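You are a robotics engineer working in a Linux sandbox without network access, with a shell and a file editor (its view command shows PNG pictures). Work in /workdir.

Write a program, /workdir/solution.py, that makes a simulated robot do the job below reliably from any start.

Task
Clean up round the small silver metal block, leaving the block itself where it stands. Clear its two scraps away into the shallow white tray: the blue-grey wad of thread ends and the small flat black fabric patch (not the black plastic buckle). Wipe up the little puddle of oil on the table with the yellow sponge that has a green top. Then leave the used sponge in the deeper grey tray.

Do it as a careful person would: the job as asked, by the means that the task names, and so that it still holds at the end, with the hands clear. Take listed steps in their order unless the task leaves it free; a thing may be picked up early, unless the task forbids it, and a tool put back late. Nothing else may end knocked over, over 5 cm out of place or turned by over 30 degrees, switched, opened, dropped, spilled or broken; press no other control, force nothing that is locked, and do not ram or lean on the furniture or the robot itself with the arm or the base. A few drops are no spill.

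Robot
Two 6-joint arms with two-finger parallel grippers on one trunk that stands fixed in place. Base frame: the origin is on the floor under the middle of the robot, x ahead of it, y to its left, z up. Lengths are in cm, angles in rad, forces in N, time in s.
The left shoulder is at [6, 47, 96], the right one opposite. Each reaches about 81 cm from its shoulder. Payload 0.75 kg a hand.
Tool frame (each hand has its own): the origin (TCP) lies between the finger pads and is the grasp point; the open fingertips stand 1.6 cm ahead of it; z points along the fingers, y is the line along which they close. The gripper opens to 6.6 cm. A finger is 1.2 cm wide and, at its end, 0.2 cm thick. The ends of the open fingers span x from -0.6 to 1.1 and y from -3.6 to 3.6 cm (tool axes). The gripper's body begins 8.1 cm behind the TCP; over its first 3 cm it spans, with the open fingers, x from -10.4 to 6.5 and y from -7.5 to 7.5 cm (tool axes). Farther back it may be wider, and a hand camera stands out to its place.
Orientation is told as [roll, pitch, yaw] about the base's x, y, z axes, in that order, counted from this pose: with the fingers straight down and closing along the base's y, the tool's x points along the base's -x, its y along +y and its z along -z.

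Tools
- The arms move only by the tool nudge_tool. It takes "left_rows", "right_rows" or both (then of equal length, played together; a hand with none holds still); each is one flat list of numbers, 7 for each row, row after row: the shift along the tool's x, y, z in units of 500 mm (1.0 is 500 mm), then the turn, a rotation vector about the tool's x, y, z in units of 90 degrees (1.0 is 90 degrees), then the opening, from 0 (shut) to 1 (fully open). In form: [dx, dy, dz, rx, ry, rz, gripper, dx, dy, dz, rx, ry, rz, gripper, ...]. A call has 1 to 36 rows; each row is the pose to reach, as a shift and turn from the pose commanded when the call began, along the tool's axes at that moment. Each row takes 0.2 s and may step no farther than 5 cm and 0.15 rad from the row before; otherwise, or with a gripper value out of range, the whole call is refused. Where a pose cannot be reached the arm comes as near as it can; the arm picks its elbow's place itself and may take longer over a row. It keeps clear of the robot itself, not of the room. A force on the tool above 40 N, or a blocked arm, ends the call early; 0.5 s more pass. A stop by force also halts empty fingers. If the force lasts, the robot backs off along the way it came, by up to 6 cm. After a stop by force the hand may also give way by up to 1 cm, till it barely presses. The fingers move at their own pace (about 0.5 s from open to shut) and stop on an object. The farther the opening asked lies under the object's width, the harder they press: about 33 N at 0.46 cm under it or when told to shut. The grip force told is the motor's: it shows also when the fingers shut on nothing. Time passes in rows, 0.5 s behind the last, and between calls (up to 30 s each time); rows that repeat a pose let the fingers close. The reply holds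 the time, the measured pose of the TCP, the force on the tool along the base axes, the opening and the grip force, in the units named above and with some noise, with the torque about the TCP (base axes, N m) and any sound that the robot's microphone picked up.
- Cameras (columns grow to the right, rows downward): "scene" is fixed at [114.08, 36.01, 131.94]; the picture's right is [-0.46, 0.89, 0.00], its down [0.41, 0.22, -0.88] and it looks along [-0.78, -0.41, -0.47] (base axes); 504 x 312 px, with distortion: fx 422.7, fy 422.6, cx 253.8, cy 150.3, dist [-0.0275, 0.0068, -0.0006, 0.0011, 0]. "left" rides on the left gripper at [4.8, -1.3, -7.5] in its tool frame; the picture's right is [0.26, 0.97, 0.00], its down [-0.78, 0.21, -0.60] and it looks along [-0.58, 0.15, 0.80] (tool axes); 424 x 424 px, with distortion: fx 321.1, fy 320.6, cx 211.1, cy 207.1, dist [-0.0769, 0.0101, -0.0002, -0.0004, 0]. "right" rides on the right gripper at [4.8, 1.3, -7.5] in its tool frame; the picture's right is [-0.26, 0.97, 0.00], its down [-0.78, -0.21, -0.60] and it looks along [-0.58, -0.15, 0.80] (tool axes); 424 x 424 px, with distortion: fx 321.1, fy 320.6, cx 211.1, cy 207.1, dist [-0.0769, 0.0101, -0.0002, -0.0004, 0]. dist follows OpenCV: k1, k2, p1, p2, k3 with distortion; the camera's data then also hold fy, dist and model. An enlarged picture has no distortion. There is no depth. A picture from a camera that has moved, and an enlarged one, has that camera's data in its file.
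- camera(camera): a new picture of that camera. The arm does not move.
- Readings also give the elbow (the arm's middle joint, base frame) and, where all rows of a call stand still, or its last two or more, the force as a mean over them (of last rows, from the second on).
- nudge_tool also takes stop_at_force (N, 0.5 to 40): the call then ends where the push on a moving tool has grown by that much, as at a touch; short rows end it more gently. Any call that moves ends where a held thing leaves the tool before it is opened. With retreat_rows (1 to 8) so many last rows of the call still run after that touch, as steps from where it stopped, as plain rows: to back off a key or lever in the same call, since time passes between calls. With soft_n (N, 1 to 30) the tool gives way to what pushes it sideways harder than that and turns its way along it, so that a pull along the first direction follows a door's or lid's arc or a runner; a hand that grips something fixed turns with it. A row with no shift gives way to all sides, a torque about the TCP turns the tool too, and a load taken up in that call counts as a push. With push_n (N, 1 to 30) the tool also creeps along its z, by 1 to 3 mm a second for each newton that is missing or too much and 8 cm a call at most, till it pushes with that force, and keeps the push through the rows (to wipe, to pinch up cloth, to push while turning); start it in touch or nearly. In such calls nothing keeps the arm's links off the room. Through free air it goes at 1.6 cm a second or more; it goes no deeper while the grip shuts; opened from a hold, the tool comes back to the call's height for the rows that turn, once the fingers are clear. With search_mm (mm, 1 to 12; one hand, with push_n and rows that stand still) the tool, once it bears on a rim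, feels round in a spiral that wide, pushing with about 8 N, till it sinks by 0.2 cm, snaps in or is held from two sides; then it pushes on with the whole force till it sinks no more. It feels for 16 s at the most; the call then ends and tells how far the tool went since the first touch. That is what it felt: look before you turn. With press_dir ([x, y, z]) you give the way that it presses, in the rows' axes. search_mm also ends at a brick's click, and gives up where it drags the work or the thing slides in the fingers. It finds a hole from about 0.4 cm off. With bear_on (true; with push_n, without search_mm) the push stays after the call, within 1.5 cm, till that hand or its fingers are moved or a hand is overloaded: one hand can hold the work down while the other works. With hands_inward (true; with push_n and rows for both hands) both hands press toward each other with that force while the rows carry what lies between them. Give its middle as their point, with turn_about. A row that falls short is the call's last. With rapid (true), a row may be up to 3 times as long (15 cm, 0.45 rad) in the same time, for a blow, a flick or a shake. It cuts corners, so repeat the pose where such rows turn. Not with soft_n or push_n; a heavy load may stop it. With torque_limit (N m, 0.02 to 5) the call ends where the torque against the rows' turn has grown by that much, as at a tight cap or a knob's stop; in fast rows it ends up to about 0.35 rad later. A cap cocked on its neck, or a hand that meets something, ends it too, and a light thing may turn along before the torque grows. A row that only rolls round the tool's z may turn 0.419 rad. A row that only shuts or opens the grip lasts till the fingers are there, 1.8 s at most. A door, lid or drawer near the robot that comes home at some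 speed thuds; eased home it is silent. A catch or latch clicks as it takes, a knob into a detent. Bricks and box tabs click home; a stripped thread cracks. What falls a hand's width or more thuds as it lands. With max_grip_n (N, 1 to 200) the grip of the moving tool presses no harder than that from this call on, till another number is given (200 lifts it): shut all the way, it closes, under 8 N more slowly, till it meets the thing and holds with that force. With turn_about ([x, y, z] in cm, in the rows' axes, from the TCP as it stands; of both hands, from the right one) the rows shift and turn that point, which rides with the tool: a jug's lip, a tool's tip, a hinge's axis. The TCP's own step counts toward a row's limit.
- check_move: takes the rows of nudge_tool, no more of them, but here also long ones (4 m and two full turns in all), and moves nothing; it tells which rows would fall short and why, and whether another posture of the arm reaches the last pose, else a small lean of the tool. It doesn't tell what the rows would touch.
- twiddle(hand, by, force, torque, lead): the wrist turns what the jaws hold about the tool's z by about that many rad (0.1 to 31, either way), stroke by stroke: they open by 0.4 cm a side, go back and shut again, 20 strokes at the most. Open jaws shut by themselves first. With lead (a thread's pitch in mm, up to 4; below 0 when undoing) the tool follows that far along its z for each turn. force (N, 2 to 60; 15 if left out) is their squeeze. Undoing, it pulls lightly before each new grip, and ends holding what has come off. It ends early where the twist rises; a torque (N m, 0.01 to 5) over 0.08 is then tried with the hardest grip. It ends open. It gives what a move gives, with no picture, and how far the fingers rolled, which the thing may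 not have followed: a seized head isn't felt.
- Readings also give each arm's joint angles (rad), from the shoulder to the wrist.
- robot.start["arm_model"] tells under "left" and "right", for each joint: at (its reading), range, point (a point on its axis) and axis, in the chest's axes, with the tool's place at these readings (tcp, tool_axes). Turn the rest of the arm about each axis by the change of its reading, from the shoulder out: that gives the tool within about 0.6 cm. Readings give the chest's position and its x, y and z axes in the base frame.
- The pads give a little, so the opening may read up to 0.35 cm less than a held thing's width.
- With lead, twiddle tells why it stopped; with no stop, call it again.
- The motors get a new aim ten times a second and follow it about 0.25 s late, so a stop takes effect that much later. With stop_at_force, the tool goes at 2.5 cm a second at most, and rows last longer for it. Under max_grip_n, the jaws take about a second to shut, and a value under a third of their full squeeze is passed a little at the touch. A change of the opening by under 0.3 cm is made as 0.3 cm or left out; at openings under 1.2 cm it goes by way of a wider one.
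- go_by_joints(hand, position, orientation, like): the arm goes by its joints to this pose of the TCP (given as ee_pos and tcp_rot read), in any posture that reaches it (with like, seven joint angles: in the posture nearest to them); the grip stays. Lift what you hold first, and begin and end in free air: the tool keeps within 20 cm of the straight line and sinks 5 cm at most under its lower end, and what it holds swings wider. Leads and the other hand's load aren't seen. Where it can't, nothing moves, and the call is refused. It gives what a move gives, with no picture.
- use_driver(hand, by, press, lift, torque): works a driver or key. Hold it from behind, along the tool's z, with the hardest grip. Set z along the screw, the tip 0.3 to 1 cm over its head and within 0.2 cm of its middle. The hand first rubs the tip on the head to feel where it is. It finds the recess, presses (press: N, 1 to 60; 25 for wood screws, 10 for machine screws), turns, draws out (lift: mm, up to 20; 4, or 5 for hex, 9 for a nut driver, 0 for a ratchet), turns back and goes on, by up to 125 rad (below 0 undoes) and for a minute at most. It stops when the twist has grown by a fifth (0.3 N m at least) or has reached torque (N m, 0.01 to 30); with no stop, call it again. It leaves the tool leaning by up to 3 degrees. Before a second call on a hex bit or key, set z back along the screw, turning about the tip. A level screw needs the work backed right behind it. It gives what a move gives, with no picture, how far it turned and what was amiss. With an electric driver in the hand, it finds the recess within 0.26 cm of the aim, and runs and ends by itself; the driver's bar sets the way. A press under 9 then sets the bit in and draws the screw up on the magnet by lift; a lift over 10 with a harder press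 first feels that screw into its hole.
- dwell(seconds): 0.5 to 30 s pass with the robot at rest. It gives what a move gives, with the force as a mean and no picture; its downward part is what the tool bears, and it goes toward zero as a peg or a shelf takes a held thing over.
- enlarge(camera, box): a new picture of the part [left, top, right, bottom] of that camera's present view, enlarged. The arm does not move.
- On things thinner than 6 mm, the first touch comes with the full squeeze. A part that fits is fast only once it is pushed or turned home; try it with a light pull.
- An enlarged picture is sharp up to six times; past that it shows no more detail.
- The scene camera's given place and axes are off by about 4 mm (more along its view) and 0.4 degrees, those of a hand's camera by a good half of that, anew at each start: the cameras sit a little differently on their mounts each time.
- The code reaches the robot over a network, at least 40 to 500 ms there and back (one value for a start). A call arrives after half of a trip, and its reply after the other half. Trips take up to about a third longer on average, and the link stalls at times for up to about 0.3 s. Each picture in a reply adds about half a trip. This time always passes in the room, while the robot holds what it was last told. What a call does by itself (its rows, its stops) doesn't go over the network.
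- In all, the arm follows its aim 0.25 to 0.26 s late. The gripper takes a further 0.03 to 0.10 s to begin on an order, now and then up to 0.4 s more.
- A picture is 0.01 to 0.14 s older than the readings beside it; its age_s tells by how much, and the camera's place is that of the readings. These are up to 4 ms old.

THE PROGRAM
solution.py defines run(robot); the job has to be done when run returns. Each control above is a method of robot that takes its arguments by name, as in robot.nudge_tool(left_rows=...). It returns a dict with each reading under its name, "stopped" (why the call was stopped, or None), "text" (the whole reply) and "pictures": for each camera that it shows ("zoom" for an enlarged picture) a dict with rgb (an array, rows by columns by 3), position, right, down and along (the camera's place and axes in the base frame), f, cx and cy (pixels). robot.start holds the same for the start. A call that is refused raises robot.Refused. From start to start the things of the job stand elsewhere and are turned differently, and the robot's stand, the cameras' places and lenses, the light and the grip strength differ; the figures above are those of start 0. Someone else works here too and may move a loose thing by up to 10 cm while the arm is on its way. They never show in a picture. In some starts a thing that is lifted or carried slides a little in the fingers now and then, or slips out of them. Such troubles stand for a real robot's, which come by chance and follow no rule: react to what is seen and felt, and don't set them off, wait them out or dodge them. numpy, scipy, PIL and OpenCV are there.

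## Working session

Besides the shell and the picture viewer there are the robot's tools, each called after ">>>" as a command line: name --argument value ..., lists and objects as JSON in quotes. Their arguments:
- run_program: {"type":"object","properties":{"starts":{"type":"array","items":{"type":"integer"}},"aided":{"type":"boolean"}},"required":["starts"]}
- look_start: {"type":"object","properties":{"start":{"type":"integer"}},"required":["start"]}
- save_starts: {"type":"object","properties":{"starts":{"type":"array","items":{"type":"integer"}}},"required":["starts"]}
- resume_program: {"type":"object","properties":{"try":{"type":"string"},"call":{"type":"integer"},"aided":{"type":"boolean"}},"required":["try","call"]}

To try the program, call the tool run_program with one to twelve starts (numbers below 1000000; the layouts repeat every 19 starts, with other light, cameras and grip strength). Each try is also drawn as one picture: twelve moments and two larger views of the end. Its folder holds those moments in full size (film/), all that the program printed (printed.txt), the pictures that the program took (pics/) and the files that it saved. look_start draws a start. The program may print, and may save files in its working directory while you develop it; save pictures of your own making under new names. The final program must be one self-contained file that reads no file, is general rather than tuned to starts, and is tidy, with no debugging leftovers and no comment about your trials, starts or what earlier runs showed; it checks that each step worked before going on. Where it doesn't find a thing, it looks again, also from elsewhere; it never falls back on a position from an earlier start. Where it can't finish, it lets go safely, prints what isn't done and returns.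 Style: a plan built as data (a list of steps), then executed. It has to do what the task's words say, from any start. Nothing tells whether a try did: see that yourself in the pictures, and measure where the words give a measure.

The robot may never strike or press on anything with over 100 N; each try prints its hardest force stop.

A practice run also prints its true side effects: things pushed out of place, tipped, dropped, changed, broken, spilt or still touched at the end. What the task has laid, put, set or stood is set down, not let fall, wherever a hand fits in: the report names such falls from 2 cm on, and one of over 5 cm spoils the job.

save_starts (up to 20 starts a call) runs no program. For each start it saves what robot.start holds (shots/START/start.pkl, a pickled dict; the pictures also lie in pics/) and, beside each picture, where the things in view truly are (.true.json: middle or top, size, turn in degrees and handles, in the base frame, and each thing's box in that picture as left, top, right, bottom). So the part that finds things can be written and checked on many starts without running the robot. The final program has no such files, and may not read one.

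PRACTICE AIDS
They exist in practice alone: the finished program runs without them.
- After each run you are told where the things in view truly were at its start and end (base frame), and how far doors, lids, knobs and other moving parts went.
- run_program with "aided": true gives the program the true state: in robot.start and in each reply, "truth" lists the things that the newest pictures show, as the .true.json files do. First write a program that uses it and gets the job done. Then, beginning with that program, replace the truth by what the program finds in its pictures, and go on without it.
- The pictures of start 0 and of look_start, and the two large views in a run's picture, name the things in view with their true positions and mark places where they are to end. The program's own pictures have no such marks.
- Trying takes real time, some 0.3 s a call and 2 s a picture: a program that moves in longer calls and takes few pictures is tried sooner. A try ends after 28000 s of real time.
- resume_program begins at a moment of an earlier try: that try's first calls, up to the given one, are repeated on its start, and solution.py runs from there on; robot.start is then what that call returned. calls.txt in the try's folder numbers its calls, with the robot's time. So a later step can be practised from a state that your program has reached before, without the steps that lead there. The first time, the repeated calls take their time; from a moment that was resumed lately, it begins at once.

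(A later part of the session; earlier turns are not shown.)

View /workdir/runs/014_start39/film.png

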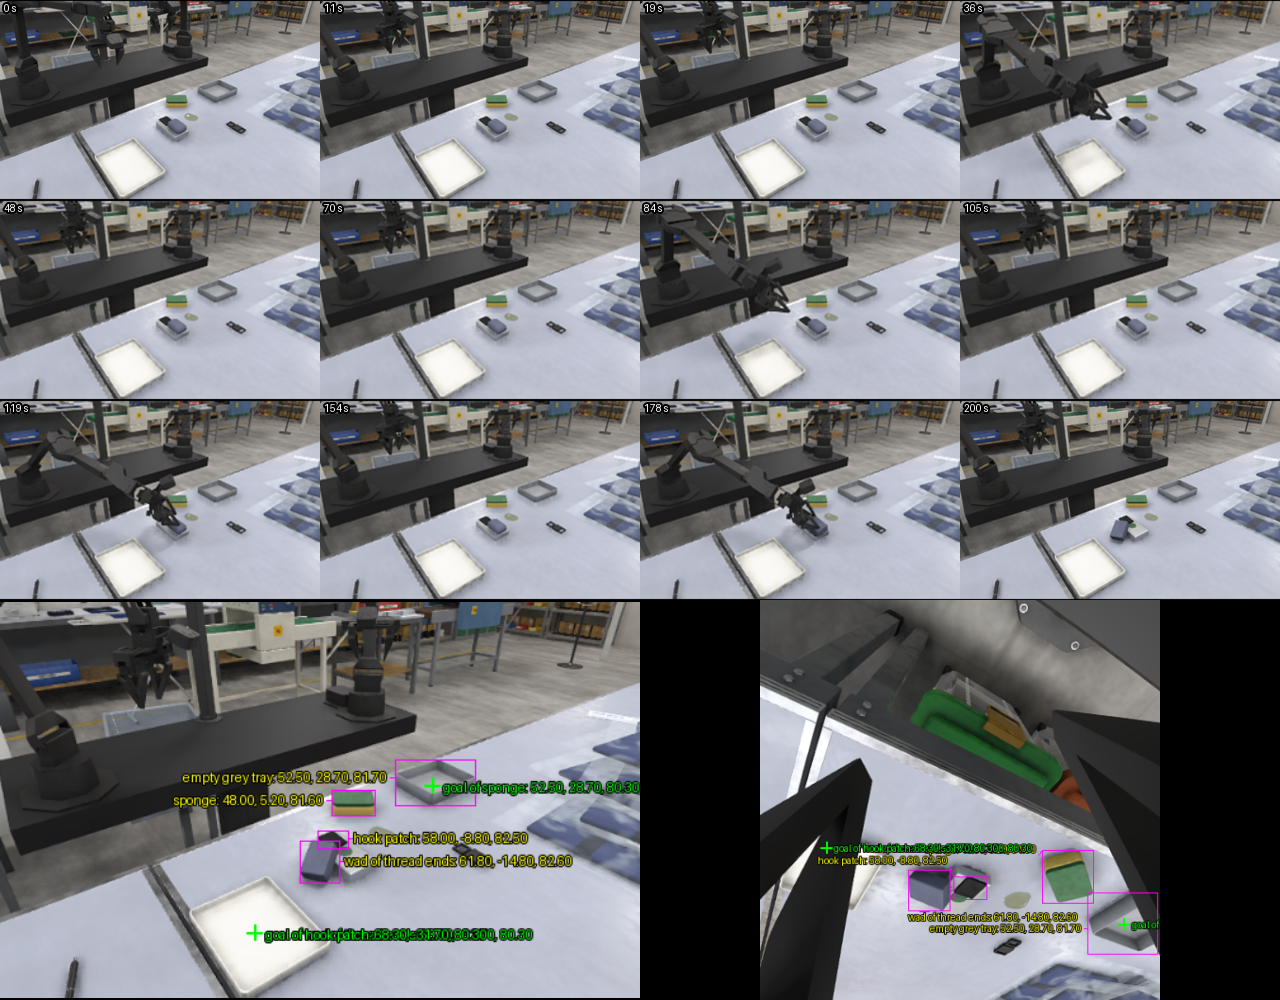

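```bash
cd /workdir; wc -l src/*.py; cat src/a_head.py src/b_things.py src/c_shot.py
```

```text
   90 src/a_head.py
   72 src/b_things.py
  204 src/c_shot.py
   68 src/d_kin.py
  183 src/e_world.py
  197 src/f_eyes.py
  153 src/g_arm.py
  205 src/h_choose.py
  339 src/i_job.py
 1511 total
"""Clear two scraps off a metal block, wipe up a puddle of oil and put the sponge away.

The things are found by fitting their outlines in the pictures.  One Kalman filter holds their places
together with the errors of the cameras and of the arms' readings, so that every look through a hand's
camera also tells where that hand truly is.  Lengths are in cm and angles in rad, in the base frame.
"""
from collections import namedtuple
from contextlib import suppress
from itertools import product

import cv2
import numpy as np
from scipy.spatial.transform import Rotation

DEG = np.pi / 180
UP = np.array([0.0, 0.0, 1.0])
TABLE = 80.0                                # height of the table top
WORK_AREA = ((38.0, 82.0), (-52.0, 48.0))   # the part of it that is searched, in x and y
TRAY_FLOOR = 0.35
OPEN = 6.6                                  # widest opening of a gripper


class Trouble(Exception):
    """A step did not work out."""


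class Overload(Trouble):
    """A move ended at the force limit."""


class Slip(Trouble):
    """A move ended because a held thing left the fingers."""


# ---------------------------------------------------------------- geometry

def turn(rotvec):
    return Rotation.from_rotvec(rotvec).as_matrix()


def turn_between(start, end):
    return Rotation.from_matrix(end @ start.T).as_rotvec()


def wrap(angle, period=2 * np.pi):
    return (angle + period / 2) % period - period / 2


def heading(angle):
    return np.array([np.cos(angle), np.sin(angle), 0.0])


def skew(v):
    return np.cross(np.eye(3), v)


def ring(length, width, radius, z):
    """Points round a rectangle with rounded corners."""
    points = []
    for k, (sx, sy) in enumerate([(1, 1), (-1, 1), (-1, -1), (1, -1)]):
        for angle in np.linspace(k, k + 1, 5) * np.pi / 2:
            points.append([sx * (length / 2 - radius), sy * (width / 2 - radius), z] + radius * heading(angle))
    return np.array(points)


def slab(length, width, bottom, top, radius, bevel):
    """Points on a box with rounded corners and edges."""
    rings = []
    for angle in np.linspace(0, np.pi / 2, 5):
        inset, rise = bevel * (1 - np.cos(angle)), bevel * (1 - np.sin(angle))
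        rings += [ring(length - 2 * inset, width - 2 * inset, max(radius - inset, 0.01), z)
                  for z in (bottom + rise, top - rise)]
    return np.vstack(rings)


def placed(points, pose):
    """A thing's own points in the base frame; a pose is x, y, height of the underside, yaw."""
    return points @ turn(pose[3] * UP).T + pose[:3]


def same_place(pose, other, distance, angle):
    return np.linalg.norm(pose[:2] - other[:2]) < distance and abs(wrap(pose[3] - other[3], np.pi)) < angle


def outside(points, pose, size):
    """How far points lie outside the footprint of a thing; below zero inside it."""
    local = np.abs(((np.asarray(points)[..., :3] - pose[:3]) @ turn(pose[3] * UP))[..., :2]) - np.array(size[:2]) / 2
    return np.linalg.norm(np.maximum(local, 0), axis=-1) + np.minimum(local.max(-1), 0)


# ---------------------------------------------------------------- how the things look

# Ranges of log brightness, log red/green and log blue/green, each counted from the table's.
COLOURS = {
    'white': ((-0.35, 0.50), (0.01, 0.08), (-0.16, -0.05)),
    'grey': ((-0.90, -0.12), (-0.02, 0.03), (-0.07, 0.00)),
    'silver': ((-0.60, 0.25), (-0.02, 0.05), (-0.10, -0.01)),
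    'black': ((-4.00, -1.00), (-0.05, 0.06), (-0.12, 0.03)),
    'blue': ((-1.50, -0.30), (-0.07, 0.01), (0.07, 0.30)),
    'green': ((-1.60, -0.10), (-0.70, -0.14), (-0.70, -0.14)),
    'yellow': ((-1.30, -0.10), (0.05, 0.25), (-1.30, -0.42)),
    'oil': ((-0.55, -0.02), (-0.04, 0.05), (-0.36, -0.12)),
}
COLOUR_SLACK = (0.1, 0.02, 0.02)
PALE = ('white', 'grey', 'silver')

# An edge is the outline of some points, inside which a mix of red, green and blue is higher than outside.
# Its side is +1 where only the part facing the camera shows, -1 for the far part and 0 for all of it.
# A kind of thing has its colour at some spots, may be hidden by some colours and things, and strays from
# its edges by its slack.
Edge = namedtuple('Edge', 'points mix side')
Kind = namedtuple('Kind', 'size body edges colour spots hidden_by slack')
BRIGHT, DARK, DULL, WARM = (1.5, 1.0, 0.0), (-1.5, -1.0, 0.0), (2.0, 0.0, -3.2), (7.0, 0.0, -7.0)
STRONG = ('black', 'blue', 'green', 'yellow')


def solid(size, radius, bevel, mix, colour, hidden_by, slack):
    body = slab(size[0], size[1], 0, size[2], radius, bevel)
    spots = ring(size[0] * 0.6, size[1] * 0.6, size[1] * 0.25, size[2])
    return Kind(size, body, [Edge(body, mix, 0)], colour, spots, hidden_by, slack)


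def tray(size, mix, colour):
    kind = solid(size, 1.0, 0.2, mix, colour, STRONG + ('block',), 0.12)
    rim = [Edge(ring(size[0] - 0.15, size[1] - 0.15, 1.0, size[2] - 0.1), BRIGHT, 1),
           Edge(ring(size[0] - 0.7, size[1] - 0.7, 0.7, size[2] - 0.1), DARK, -1)]
    return kind._replace(edges=rim + kind.edges, spots=np.vstack([kind.spots, kind.spots * [1.5, 1.5, 1]]))


def sponge():
    kind = solid((9.5, 6.5, 3.2), 0.8, 0.2, (0.0, 2.0, -2.6), 'green', (), 0.05)
    return kind._replace(edges=kind.edges + [Edge(slab(9.5, 6.5, 2.35, 3.2, 0.8, 0.2), (-2.6, 2.0, 0.0), 1)])


def block():
    kind = solid((12.0, 7.0, 2.2), 0.4, 0.3, WARM, 'silver', STRONG + ('white tray', 'grey tray'), 0.12)
    return kind._replace(edges=[Edge(ring(12.0, 7.0, 0.4, 2.0), WARM, 0), Edge(ring(11.85, 6.85, 0.4, 0.22), BRIGHT, 1)],
                         spots=ring(11, 6, 0.3, 2.2))


KINDS = {
    'sponge': sponge(),
    'block': block(),
    'white tray': tray((19.0, 15.0, 1.8), (8.0, 0.0, -6.5), 'white'),
    'grey tray': tray((16.0, 13.0, 3.5), DULL, 'grey'),
    'wad': solid((7.0, 5.0, 3.0), 1.5, 1.33, (-0.8, -0.8, 0.0), 'blue', (), 0.08),
    'patch': solid((5.0, 4.0, 0.6), 0.2, 0.2, (-0.3, -0.3, -0.3), 'black', ('blue',), 0.04),
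}
SPONGE_IN_TRAY = KINDS['sponge']._replace(edges=[Edge(KINDS['sponge'].edges[1].points, (-2.4, 2.6, -0.2), 0)])
SQUEEZED_WAD = solid((7.0, 4.9, 3.0), 0.3, 0.25, (-0.8, -0.8, 0.0), 'blue', (), 0.15)

# The outline of an open finger, and convex parts that wrap the hand, in the tool frame.
FINGER = np.array([(0.9, 3.31, 1.72), (-0.07, 3.26, 1.61), (2.42, 5.91, -5.22), (-2.24, 3.81, -4.99)])
FINGERS = Kind(None, FINGER, [Edge(FINGER * [1, side, 1], (-0.3, -0.3, -0.3), 0) for side in (1, -1)],
               'black', None, (), 0.03)
FINGER_COVER = np.array([(x, y, 1.9) for x in (-0.25, 1.1) for y in (3.15, 3.6)]
                        + [(x, y, -6.5) for x in (-3.0, 2.8) for y in (3.3, 7.0)])
HAND_COVER = np.array([(x, y, z) for x, y, z in
                       [(4, 8, -7), (4, -8, -7), (-3, 8, -7), (-3, -8, -7), (7, 3, -7), (7, -3, -7),
                        (-11, 3, -9), (-11, -3, -9), (5, 5, -23), (5, -5, -23), (-7, 5, -23), (-7, -5, -23)]], float)


# ---------------------------------------------------------------- pictures

# What a fit tells: the thing's shift and turn from a pose, their covariance, and how much of it matched.
Sighting = namedtuple('Sighting', 'pose offset covariance quality seen')


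class Shot:
    """An undistorted picture, with its colours counted from the table's, seen from a given place."""

    def __init__(self, picture, camera, position, axes, robot_parts, things):
        self.camera, self.position, self.axes = camera, position, axes
        self.focal = np.array([picture['f'], picture.get('fy', picture['f'])])
        self.centre = np.array([picture['cx'], picture['cy']])
        rgb = picture['rgb']
        if 'dist' in picture:
            lens = np.array([[self.focal[0], 0, self.centre[0]], [0, self.focal[1], self.centre[1]], [0, 0, 1]])
            rgb = cv2.undistort(rgb, lens, np.array(picture['dist'], float))
        self.height, self.width = rgb.shape[:2]
        self.hidden, self.things = self.covered(robot_parts), things
        rgb = rgb.astype(np.float32)
        smooth = cv2.GaussianBlur(rgb, (0, 0), 1.0) + 8
        table = self.table_colour(smooth, self.hidden | self.covered(things.values()))
        self.rgb = rgb / (table - 8)
        log = np.log(smooth / table)
        self.tones = np.dstack([log.mean(2), log[..., 0] - log[..., 1], log[..., 2] - log[..., 1]])
        self.maps = {}

    def table_colour(self, rgb, taken):
        """The table is the bluest of the bright things in the work area."""
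        area = self.covered([np.array([[x, y, TABLE] for x in np.linspace(*WORK_AREA[0], 30)
                                       for y in np.linspace(*WORK_AREA[1], 60)])]) > taken
        pixels = rgb[area] if area.sum() > 500 else rgb.reshape(-1, 3)
        pixels = pixels[pixels[:, 1] > 0.65 * np.percentile(pixels[:, 1], 90)]
        blueness = pixels[:, 2] / pixels[:, 0]
        return np.median(pixels[blueness >= np.percentile(blueness, 60)], axis=0)

    def depth(self, points):
        return (points - self.position) @ self.axes[:, 2]

    def project(self, points):
        local = (points - self.position) @ self.axes
        return self.centre + self.focal * local[..., :2] / np.maximum(local[..., 2:], 0.3)

    def scale(self, point):
        """Pixels per cm at a point."""
        return self.focal[0] / max(self.depth(point), 3.0)

    def covered(self, bodies):
        """Mask of convex bodies, each given by its points."""
        mask = np.zeros((self.height, self.width), np.uint8)
        for points in bodies:
            points = points[self.depth(points) > 0.5]
            if len(points) > 2:
                corners = np.clip(self.project(points), -2e4, 2e4).round().astype(np.int32)
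                cv2.fillConvexPoly(mask, cv2.convexHull(corners), 1)
        return mask

    def likeness(self, colour):
        if colour not in self.maps:
            low, high = np.array(COLOURS[colour], np.float32).T
            excess = (self.tones - np.clip(self.tones, low, high)) / np.float32(COLOUR_SLACK)
            self.maps[colour] = np.exp(-0.5 * (excess ** 2).sum(2))
        return self.maps[colour]

    def feature(self, mix, blur):
        key = (mix, round(blur, 1))
        if key not in self.maps:
            self.maps[key] = cv2.GaussianBlur(self.rgb @ np.float32(mix), (0, 0), key[1])
        return self.maps[key]

    def clear(self, kind):
        """Mask of where neither the robot nor other things stand in the way of a kind of thing."""
        if kind.hidden_by not in self.maps:
            blocked = self.hidden | self.covered(self.things[name] for name in self.things.keys() & kind.hidden_by)
            for colour in COLOURS.keys() & kind.hidden_by:
                blocked |= cv2.morphologyEx(np.uint8(self.likeness(colour) > 0.6), cv2.MORPH_OPEN, np.ones((3, 3)))
            clear = 1 - cv2.dilate(blocked, np.ones((5, 5))).astype(np.float32)
            clear[:3] = clear[-3:] = clear[:, :3] = clear[:, -3:] = 0
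            self.maps[kind.hidden_by] = clear
        return self.maps[kind.hidden_by]

    @staticmethod
    def sample(image, pixels):
        flat = np.float32(pixels).reshape(-1, pixels.shape[-2], 2)
        return cv2.remap(image, flat, None, cv2.INTER_LINEAR).reshape(pixels.shape[:-1])

    def outline(self, points, side, count):
        """Evenly spread points on the outline of a convex body, with their outward normals in the picture."""
        pixels = self.project(points)
        order = cv2.convexHull(np.float32(pixels), returnPoints=False)[:, 0]
        order = np.append(order, order[0])
        steps = np.diff(pixels[order], axis=0)
        lengths = np.linalg.norm(steps, axis=1) + 1e-9
        ends = np.cumsum(lengths)
        at = (np.arange(count) + 0.5) / count * ends[-1]
        part = np.searchsorted(ends, at)
        rest = (ends[part] - at) / lengths[part]
        first, second = points[order[part]], points[order[part + 1]]
        share = rest * self.depth(second) / (rest * self.depth(second) + (1 - rest) * self.depth(first))
        spots = second + share[:, None] * (first - second)
        normals = steps[part, ::-1] * [1, -1] / lengths[part, None]
        keep = self.depth(spots) > 2.0
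        if side:
            outward = np.cross(second - first, UP)
            outward *= np.sign(np.sum(outward * (spots - points.mean(0)), 1))[:, None]
            view = (self.position - spots) / np.linalg.norm(self.position - spots, axis=1)[:, None]
            keep &= side * np.sum(outward * view, 1) > 0.08 * np.linalg.norm(outward, axis=1)
        return spots[keep], normals[keep]

    def share_in_view(self, kind, pose):
        body = placed(kind.body, pose)
        if self.depth(body).min() < 1.0:
            return 0.0
        return self.sample(self.clear(kind), self.project(self.outline(body, 0, 48)[0][None])).sum() / 48

    def colour_share(self, kind, pixels):
        weight = self.sample(self.clear(kind), pixels)
        return (weight * self.sample(self.likeness(kind.colour), pixels)).sum(1) / (weight.sum(1) + 1)

    def search(self, kind, centre, plane, radius, step, yaws):
        """Scores (about 0 to 1) and poses of a thing on a grid in a plane through a centre: the best few that differ."""
        line = np.arange(-round(radius / step), round(radius / step) + 1) * step
        shifts = np.stack(np.meshgrid(line, line), -1).reshape(-1, 1, 2) @ plane
        gap = float(np.clip(0.4 * step * self.scale(centre), 1.2, 8.0))
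        found = [(0.0, np.append(centre, yaws[0]))]
        for yaw in yaws:
            pose = np.append(centre, yaw)
            if self.depth(placed(kind.body, pose)).min() < 2.0:
                continue
            matched, seen, total = 0.0, 0.0, 0
            for edge in kind.edges:
                spots, normals = self.outline(placed(edge.points, pose), edge.side, 48)
                if len(spots):
                    pixels = self.project(spots + shifts)
                    image, weight = self.feature(edge.mix, 0.6 * gap), self.sample(self.clear(kind), pixels)
                    rise = self.sample(image, pixels - gap * normals) - self.sample(image, pixels + gap * normals)
                    matched += (weight * np.tanh(rise / 0.25)).sum(1)
                    seen += weight.sum(1)
                    total += len(spots)
            within = self.colour_share(kind, self.project(placed(kind.spots, pose) + shifts))
            score = matched / (0.7 * seen + 0.3 * total + 1e-6) * (0.25 + 0.75 * within)
            if kind.colour not in PALE:
                spots, normals = self.outline(placed(kind.body, pose), 0, 24)
                score *= 1 - 0.8 * self.colour_share(kind, self.project(spots + shifts) + self.scale(centre) * normals)
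            found += [(score[k], pose + np.append(shifts[k], 0)) for k in np.argsort(-score)[:12]]
        best = []
        for score, pose in sorted(found, key=lambda place: -place[0])[:60]:
            if not any(same_place(pose, other, 1.2, 15 * DEG) for _, other in best):
                best.append((score, pose))
        return best[:4]

    def edge_points(self, kind, position, axes, reach):
        """Points of a thing's edges, their normals and where the picture shows each; also the share in view."""
        found, total, seen = [], 0, 0
        along = np.arange(-reach - 1.5, reach + 1.6, 0.5)
        for edge in kind.edges:
            spots, normals = self.outline(edge.points @ axes.T + position, edge.side, 120)
            total += len(spots)
            if len(spots):
                keep = self.sample(self.clear(kind), self.project(spots)) > 0.9
                spots, normals = spots[keep], normals[keep]
            if not len(spots):
                continue
            seen += len(spots)
            pixels = self.project(spots)
            profile = self.sample(self.feature(edge.mix, 0.8), pixels[:, None] + along[:, None] * normals[:, None])
            rise = profile[:, :-4] - profile[:, 4:]
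            peak = np.argmax(rise * np.exp(-0.5 * (along[2:-2] / reach) ** 2), 1).clip(1, rise.shape[1] - 2)
            before, top, after = (rise[np.arange(len(spots)), peak + k] for k in (-1, 0, 1))
            fine = np.clip(0.5 * (before - after) / np.minimum(before - 2 * top + after, -1e-6), -1, 1)
            shown = pixels + (along[2:-2][peak] + 0.5 * fine)[:, None] * normals
            found.append(np.hstack([spots, normals, shown])[top > 0.08])
        found = np.vstack(found + [np.zeros((0, 7))])
        return found[:, :3], found[:, 3:5], found[:, 5:], seen, total

    def fit(self, kind, pose):
        """Fit a thing's edges in all six degrees of freedom, starting from a pose."""
        scale = self.scale(pose[:3])
        noise = np.hypot(0.4, kind.slack * scale)
        prior = np.diag(1 / np.array([3, 3, 1.0, 3 * DEG, 3 * DEG, 20 * DEG]) ** 2)
        offset = np.zeros(6)
        for span in (0.7, 0.6, 0.45, 0.3, 0.3, 0.2, 0.15, 0.15):
            reach = max(2.0, span * scale)
            position, axes = pose[:3] + offset[:3], turn(offset[3:]) @ turn(pose[3] * UP)
            spots, normals, shown, seen, total = self.edge_points(kind, position, axes, reach)
            if len(spots) < 12:
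                return None
            pixels = self.project(spots)
            miss = np.sum((shown - pixels) * normals, 1)
            slope = np.stack([np.sum((self.project(spots + 0.01 * d) - pixels) * normals, 1) / 0.01
                              for d in np.eye(3)], 1)
            slope = np.hstack([slope, np.cross(spots - position, slope)])
            change = np.zeros(6)
            for _ in range(4):
                rest = miss - slope @ change
                weight = 1 / (1 + (rest / max(noise, 0.3 * reach)) ** 2) * 16 / total / noise ** 2
                information = slope.T @ (weight[:, None] * slope)
                change = np.linalg.solve(information + prior, slope.T @ (weight * miss) - prior @ offset)
            offset = offset + change
        covariance = np.linalg.inv(information + 0.02 * prior)
        offset = covariance @ (information + prior) @ offset
        return Sighting(pose, offset, covariance, np.sum(np.abs(rest) < 2 * noise) / seen, seen / total)
```

```bash
cd /workdir; cat src/e_world.py src/f_eyes.py
```

```text
# ---------------------------------------------------------------- what is known

SCENE_ERROR = np.array([0.5] * 3 + [0.4 * DEG] * 3)
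MOUNT_ERROR = np.array([0.22] * 3 + [0.25 * DEG] * 3)
JOINT_ERROR = np.array([1.2, 1.5, 1.8, 2.0, 2.2, 2.5]) * DEG
DRIFT_ERROR = np.array([0.3] * 3 + [0.5 * DEG] * 3)     # what the joints' errors leave unexplained
DRIFT_LENGTH = 60.0                                     # travel over which the drift changes
FIT_ERROR = 0.03
SURPRISE = 30.0                                         # squared Mahalanobis distance that is not believed


class World:
    """A Kalman filter over the poses of the things and the errors of the cameras and the arms."""

    def __init__(self, start):
        self.mean, self.covariance, self.slots = np.zeros(0), np.zeros((0, 0)), {}
        self.kinds = dict(KINDS)
        self.lying = set()
        self.held = {}
        self.joints, self.opening = {}, {}
        self.mounts = {'scene': picture_pose(start['pictures']['scene'])}
        self.reset('scene', 0, SCENE_ERROR)
        for hand in SHOULDERS:
            (tool, tool_axes), (lens, lens_axes) = read_pose(start, hand), picture_pose(start['pictures'][hand])
            self.mounts[hand] = (lens - tool) @ tool_axes, tool_axes.T @ lens_axes
            self.joints[hand] = inverse(hand, tool, tool_axes)
            self.reset(hand + ' mount', 0, MOUNT_ERROR)
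            self.reset(hand + ' joints', 0, JOINT_ERROR)
            self.reset(hand + ' drift', 0, DRIFT_ERROR)
        self.note(start)

    def __getitem__(self, name):
        return self.mean[self.slots[name]]

    def reset(self, name, value, spread):
        if name not in self.slots:
            self.slots[name] = len(self.mean) + np.arange(len(spread))
            self.mean = np.pad(self.mean, (0, len(spread)))
            self.covariance = np.pad(self.covariance, (0, len(spread)))
        slots = self.slots[name]
        self.mean[slots] = value
        self.covariance[slots] = self.covariance[:, slots] = 0
        self.loosen(name, spread)

    def loosen(self, name, spread):
        self.covariance[self.slots[name], self.slots[name]] += np.square(spread)

    def jostle(self, name, spread):
        """Note that a thing may have shifted a little."""
        self.loosen(name, [spread, spread, 0, 0.1 * spread])

    def lay(self, name, pose, spread, height_spread=0.04):
        """Note that a thing lies about at a pose."""
        self.reset(name, pose, [spread, spread, height_spread, min(0.15 * spread, 0.5)])
        self.lying.add(name)

    def note(self, reply):
        """Take in the readings after a move."""
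        for hand in SHOULDERS:
            before, now = forward(hand, self.joints[hand]), read_pose(reply, hand)
            travel = np.linalg.norm(now[0] - before[0]) + HAND * np.linalg.norm(turn_between(before[1], now[1]))
            kept, slots = np.exp(-travel / DRIFT_LENGTH), self.slots[hand + ' drift']
            self.mean[slots] *= kept
            self.covariance[slots] *= kept
            self.covariance[:, slots] *= kept
            self.loosen(hand + ' drift', DRIFT_ERROR * np.sqrt(1 - kept ** 2))
            self.joints[hand], self.opening[hand] = inverse(hand, *now), reply[hand + '_grip_width']

    def tool(self, hand, joints=None):
        """Where a tool truly is, at the present readings or at others."""
        joints = self.joints[hand] if joints is None else joints
        return displaced(forward(hand, joints + self[hand + ' joints']), self[hand + ' drift'])

    def joints_for(self, hand, position, axes):
        """The readings at which a tool truly has a pose."""
        return inverse(hand, *displaced((position, axes), -self[hand + ' drift'])) - self[hand + ' joints']

    def lens(self, camera):
        if camera == 'scene':
            return displaced(self.mounts[camera], self[camera])
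        (tool, tool_axes), (lens, axes) = self.tool(camera), displaced(self.mounts[camera], self[camera + ' mount'])
        return tool + tool_axes @ lens, tool_axes @ axes

    def body(self, name):
        return placed(self.kinds[name].body, self[name])

    def robot_parts(self, camera):
        """Convex bodies that wrap the arms and what they hold."""
        parts, cube = [], slab(9, 9, -4.5, 4.5, 2, 2)
        for hand in SHOULDERS:
            position, axes = self.tool(hand)
            finger = FINGER_COVER - [0, (OPEN - self.opening[hand]) / 2, 0]
            own = [finger, finger * [1, -1, 1]] + ([self.held[hand]] if hand in self.held else [])
            if hand != camera:
                elbow, wrist = elbow_and_wrist(hand, self.joints[hand])
                parts += [np.vstack([cube + elbow, cube + end]) for end in (wrist, SHOULDERS[hand])]
                own.append(HAND_COVER)
            parts += [points @ axes.T + position for points in own]
        return parts

    def support(self, point, but=None):
        """Height of the surface on which a thing at a point would lie."""
        for name, height in (('block', KINDS['block'].size[2]), ('white tray', TRAY_FLOOR), ('grey tray', TRAY_FLOOR)):
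            if name != but and name in self.lying and outside(point, self[name], KINDS[name].size) < 0:
                return TABLE + height
        return TABLE

    def touch(self, point):
        """Note that fingers have been at work at a point."""
        for name in self.lying - {'block'}:
            if outside(point, self[name], KINDS[name].size) < 5:
                self.jostle(name, 0.6)

    def ground(self, points, margin, but=()):
        """Height of the tallest thing within a margin of each of some points."""
        heights = np.full(points.shape[:-1], TABLE)
        for name in self.lying - set(but):
            pose, size = self[name], self.kinds[name].size
            away = outside(points, pose, size)
            top = np.where(away < -0.6 - margin, TRAY_FLOOR, size[2]) if 'tray' in name else size[2]
            heights = np.where(away < margin, np.maximum(heights, pose[2] + top), heights)
        return heights

    def linearised(self, predict, names):
        value = predict()
        slope = np.zeros((len(value), len(self.mean)))
        for slot in np.concatenate([self.slots[name] for name in names]):
            self.mean[slot] += 1e-5
            slope[:, slot] = (predict() - value) / 1e-5
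            self.mean[slot] -= 1e-5
        return value, slope

    def update(self, predict, names, measured, noise):
        """Take in a measurement, unless it is too surprising."""
        prior = self.mean.copy()
        for _ in range(2):
            value, slope = self.linearised(predict, names)
            news = measured - value - slope @ (prior - self.mean)
            spread = slope @ self.covariance @ slope.T + noise
            gain = np.linalg.solve(spread, slope @ self.covariance).T
            self.mean = prior + gain @ news
        if news @ np.linalg.solve(spread, news) > SURPRISE:
            self.mean = prior
            return False
        self.covariance -= gain @ spread @ gain.T
        return True

    def seeming(self, shot, name, pose):
        """A function that tells how far from a pose a thing should seem in a shot, and the states it rests on."""
        def predict():
            (lens, axes), thing = self.lens(shot.camera), self[name]
            seen = shot.axes @ axes.T
            return np.append(shot.position + seen @ (thing[:3] - lens) - pose[:3],
                             turn_between(about_z(pose[3]), seen @ about_z(thing[3])))
        errors = [''] if shot.camera == 'scene' else [' mount', ' joints', ' drift']
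        return predict, [name] + [shot.camera + error for error in errors]

    def doubt(self, shot, name):
        """Covariance of where a thing should seem to be in a shot."""
        slope = self.linearised(*self.seeming(shot, name, self[name]))[1]
        return slope @ self.covariance @ slope.T

    def observe(self, shot, name, sighting):
        kind = self.kinds[name]
        noise = sighting.covariance + np.diag(np.repeat([FIT_ERROR, 2 * kind.slack / kind.size[1]], 3) ** 2)
        believed = self.update(*self.seeming(shot, name, sighting.pose), sighting.offset, noise)
        shot.position, shot.axes = self.lens(shot.camera)
        return believed

    def calibrate_mount(self, hand, picture):
        """Learn how a hand's camera sits from where it sees its own open fingers."""
        shot = Shot(picture, hand, *self.lens(hand), [], {})
        shot.position, shot.axes = self.mounts[hand]
        sighting = shot.fit(FINGERS, np.zeros(4))
        if sighting is None or sighting.quality < 0.6:
            return False

        def predict():
            lens, axes = displaced(self.mounts[hand], self[hand + ' mount'])
            return np.append(shot.position - shot.axes @ axes.T @ lens, turn_between(axes, shot.axes))
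        return self.update(predict, [hand + ' mount'], sighting.offset, sighting.covariance)


# ---------------------------------------------------------------- looking

LEVEL = np.eye(3)[:2]
MIDDLE = np.append(np.mean(WORK_AREA, axis=1), TABLE)
EVERYWHERE = 56.0       # radius of a search that takes in the whole work area
NEARBY = 14.0           # radius of a search for a thing that was moved or dropped
SCRAPS = ('wad', 'patch')
CARRIED = SCRAPS + ('sponge',)
OIL_GRID = 0.15

# What is asked of a sighting: how far round a place to search at least, and the shares that match and that show.
Demand = namedtuple('Demand', 'radius quality seen')
TARGET = Demand(2.5, 0.55, 0.15)
LANDMARK = Demand(1.0, 0.7, 0.3)
FIND = Demand(0.8, 0.68, 0.3)
CERTAIN = 0.92          # a share of matching edges that no rival sighting is likely to beat


def evidence(sighting):
    """The share of a thing's outline that matches, less twice the share that shows and does not."""
    return sighting.seen * (3 * sighting.quality - 2)


class Eyes:
    """Takes pictures, finds things in them and keeps the world up to date."""

    def __init__(self, robot, world):
        self.robot, self.world = robot, world

    def shot(self, camera, picture):
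        world = self.world
        return Shot(picture, camera, *world.lens(camera), world.robot_parts(camera),
                    {name: world.body(name) for name in world.lying})

    def take(self, camera):
        return self.shot(camera, self.robot.camera(camera=camera)['pictures'][camera])

    def zoom(self, point, radius):
        """An enlarged picture of the scene round a point."""
        whole = self.shot('scene', self.robot.start['pictures']['scene'])
        size = np.array([whole.width, whole.height])
        half = size * min(0.5, max(radius * whole.scale(point[:3]) / whole.width, 0.09))
        middle = np.clip(whole.project(point[:3]), half, size - half)
        box = [int(value) for value in np.append(middle - half, middle + half)]
        return self.shot('scene', self.robot.enlarge(camera='scene', box=box)['pictures']['zoom'])

    def closer(self, shot, point, radius):
        return self.zoom(point, radius) if shot.camera == 'scene' else shot

    def match(self, shot, name, demand, score, pose):
        """The sighting that a search's result leads to, if it is good enough."""
        sighting = shot.fit(self.world.kinds[name], pose) if score > 0.25 else None
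        return sighting if sighting and sighting.quality > demand.quality and sighting.seen > demand.seen else None

    def track(self, shot, name, demand):
        """Whether a shot shows a thing about where it is thought to be."""
        world = self.world
        kind, pose = world.kinds[name], world[name]
        if shot.share_in_view(kind, pose) < demand.seen:
            return False
        across = np.linalg.svd((pose[:3] - shot.position)[None])[2][1:]
        doubt = world.doubt(shot, name)
        radius = np.clip(3 * np.sqrt(np.linalg.eigvalsh(across @ doubt[:3, :3] @ across.T)[-1]), demand.radius, 8.0)
        turns = np.arange(1, 2 + min(int(np.sqrt(doubt[5, 5]) / (2 * DEG)), 12)) * 5 * DEG
        yaws = pose[3] + np.concatenate([[0], turns, -turns])
        sighting = self.match(shot, name, demand,
                              *shot.search(kind, pose[:3], across, radius, max(0.25, radius / 14), yaws)[0])
        if sighting is None:
            return False
        world.loosen(name, [0.03, 0.03, 0, 0.2 * DEG])
        believed = world.observe(shot, name, sighting)
        if demand is TARGET and not believed:
            world.loosen(name, [1.0, 1.0, 0.05, 10 * DEG])
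            return world.observe(shot, name, sighting)
        return believed

    def look(self, hand, name=None):
        """Learn where a hand is from what its camera shows, and tell whether it shows one thing in its place."""
        shot = self.take(hand)
        for other in KINDS:
            if other != name and other in self.world.lying:
                self.track(shot, other, LANDMARK)
        return name in self.world.lying and self.track(shot, name, TARGET)

    def candidates(self, shot, name, centre, radius):
        """Scores and poses of the places round a centre where a shot may show a thing, the best first."""
        kind, found = self.world.kinds[name], []
        tile = 14.0 if shot.camera == 'scene' and radius > NEARBY else 7.0
        line = np.arange(-np.ceil(radius / tile - 0.5), np.ceil(radius / tile - 0.5) + 1) * tile
        yaws = np.arange(0, 180, 15 if kind.size[0] < 9 else 7.5) * DEG
        (near, far), (right, left) = WORK_AREA
        for middle in (np.array([centre[0] + x, centre[1] + y, TABLE]) for x in line for y in line):
            if not (near - 3 < middle[0] < far + 3 and right - 3 < middle[1] < left + 3):
                continue
            if shot.covered([middle + slab(tile, tile, 0, 1, 0.1, 0.1)]).any():
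                score, pose = shot.search(kind, middle, LEVEL, tile / 2, 0.7, yaws)[0]
                pose = self.rested(shot, name, pose)
                if np.linalg.norm(pose[:2] - centre[:2]) < radius and self.is_free(name, pose):
                    found.append((score, pose))
        return sorted(found, key=lambda candidate: -candidate[0])

    def is_free(self, name, pose):
        """Whether a thing could lie at a pose, as far as the others of its sort go."""
        return all(outside(pose, self.world[other], KINDS[other].size) > 1
                   for other in self.world.lying - {name} if (other in CARRIED) == (name in CARRIED))

    def lifted(self, shot, name, pose, height):
        """Where a thing that seems to lie on the table would be if it lay at a height above it."""
        sight = shot.position - pose[:3] - self.world.kinds[name].size[2] / 2 * UP
        return pose + np.append(height * sight / sight[2], 0)

    def rested(self, shot, name, pose):
        """A pose on the table, moved along the line of sight onto whatever stands in that line."""
        for height in (KINDS['block'].size[2], TRAY_FLOOR) if name in CARRIED else ():
            if self.world.support(self.lifted(shot, name, pose, height)) >= TABLE + height:
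                return self.lifted(shot, name, pose, height)
        return pose

    def sighting_at(self, shot, name, pose):
        yaws = pose[3] + np.arange(-4, 5, 2) * DEG
        found = shot.search(self.world.kinds[name], pose[:3], LEVEL, FIND.radius, 0.2, yaws)
        return shot, self.match(shot, name, FIND, *found[0])

    def sightings_near(self, shot, name, candidates):
        """Close shots of the best of some candidates, each with a sighting of the thing, turned any way, or None."""
        kind = self.world.kinds[name]
        for point in [pose[:3] for score, pose in candidates[:3] if score > 0.3]:
            close = self.closer(shot, point, 8 + kind.size[0] / 2)
            found = close.search(kind, point, LEVEL, max(3.0, kind.size[1] / 3), 0.4, np.arange(0, 180, 4) * DEG)
            yield from (self.sighting_at(close, name, pose) for score, pose in found
                        if score > 0.6 * found[0][0] and self.is_free(name, pose))

    def adopt(self, name, sightings):
        """Take the best of some sightings for a thing's place, if there is any; an earlier one has the edge."""
        world, best = self.world, None
        for shot, sighting in sightings:
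            if sighting and (best is None or evidence(sighting) > evidence(best[2]) + 0.08):
                best = shot, name, sighting
                if sighting.quality > CERTAIN:
                    break
        if best is None:
            return False
        if name in world.lying and same_place(best[2].pose, world[name], 1.2, 6 * DEG) and world.observe(*best):
            return True
        world.lay(name, best[2].pose, 4.0)
        return world.observe(*best)

    def find(self, shot, name, centre, radius):
        """Whether a shot shows a thing anywhere round a centre."""
        return self.adopt(name, self.sightings_near(shot, name, self.candidates(shot, name, centre, radius)))

    def find_again(self, name):
        """Whether the scene shows a thing in its place or, if that place is in view, near it."""
        def sightings():
            close = self.zoom(pose, 8 + half)
            yield self.sighting_at(close, name, pose)
            if close.share_in_view(self.world.kinds[name], pose) > 0.5:
                wide = self.zoom(pose, NEARBY + half)
                yield from self.sightings_near(wide, name, self.candidates(wide, name, pose, NEARBY))

        pose, half = self.world[name], KINDS[name].size[0] / 2
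        self.world.jostle(name, 0.2)
        return self.adopt(name, sightings())

    def find_block(self, shot):
        """Whether a shot shows the block under the two scraps, which are far easier to spot."""
        def sightings():
            for _, seeming in self.candidates(shot, 'wad', MIDDLE, EVERYWHERE)[:3]:
                top = self.lifted(shot, 'wad', seeming, kind.size[2])[:3]
                close = self.closer(shot, top, 14)
                scraps = np.array([close.search(KINDS[name], top, LEVEL, 9.0, 0.5, np.arange(0, 180, 10) * DEG)[0][1]
                                   for name in SCRAPS])
                yaws = np.arctan2(*(scraps[0] - scraps[1])[1::-1]) + np.arange(-48, 49, 3) * DEG
                for _, pose in close.search(kind, np.append(scraps.mean(0)[:2], TABLE), LEVEL, 3.0, 0.3, yaws):
                    if outside(scraps, pose, kind.size).max() < -1.2:
                        yield self.sighting_at(close, 'block', pose)

        kind = KINDS['block']
        return self.adopt('block', sightings())

    def bare(self, shot, points):
        """Which of some points of the table a shot shows, with nothing in the way."""
        things = [placed(self.world.kinds[name].body * [1.1, 1.1, 1.05], self.world[name]) for name in self.world.lying]
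        return shot.sample(np.float32(1 - (shot.hidden | shot.covered(things))), shot.project(points)) > 0.9

    def oil(self, shot, centre, radius):
        """The points of the oiliest stretch of table round a centre."""
        line = np.arange(-radius, radius + 0.01, OIL_GRID)
        grid = np.stack(np.meshgrid(centre[0] + line, centre[1] + line, [TABLE]), -1)[:, :, 0]
        pixels = shot.project(grid)
        oily = np.uint8(self.bare(shot, grid) & (shot.sample(shot.likeness('oil'), pixels) > 0.5))
        count, labels = cv2.connectedComponents(cv2.morphologyEx(oily, cv2.MORPH_OPEN, np.ones((2, 2))))
        tint = np.minimum(shot.sample(shot.tones[..., 2].copy(), pixels), 0)
        weights = np.bincount(labels.ravel(), tint.ravel() ** 4)
        return grid[labels == (1 + np.argmax(weights[1:]) if count > 1 else -1)]
```

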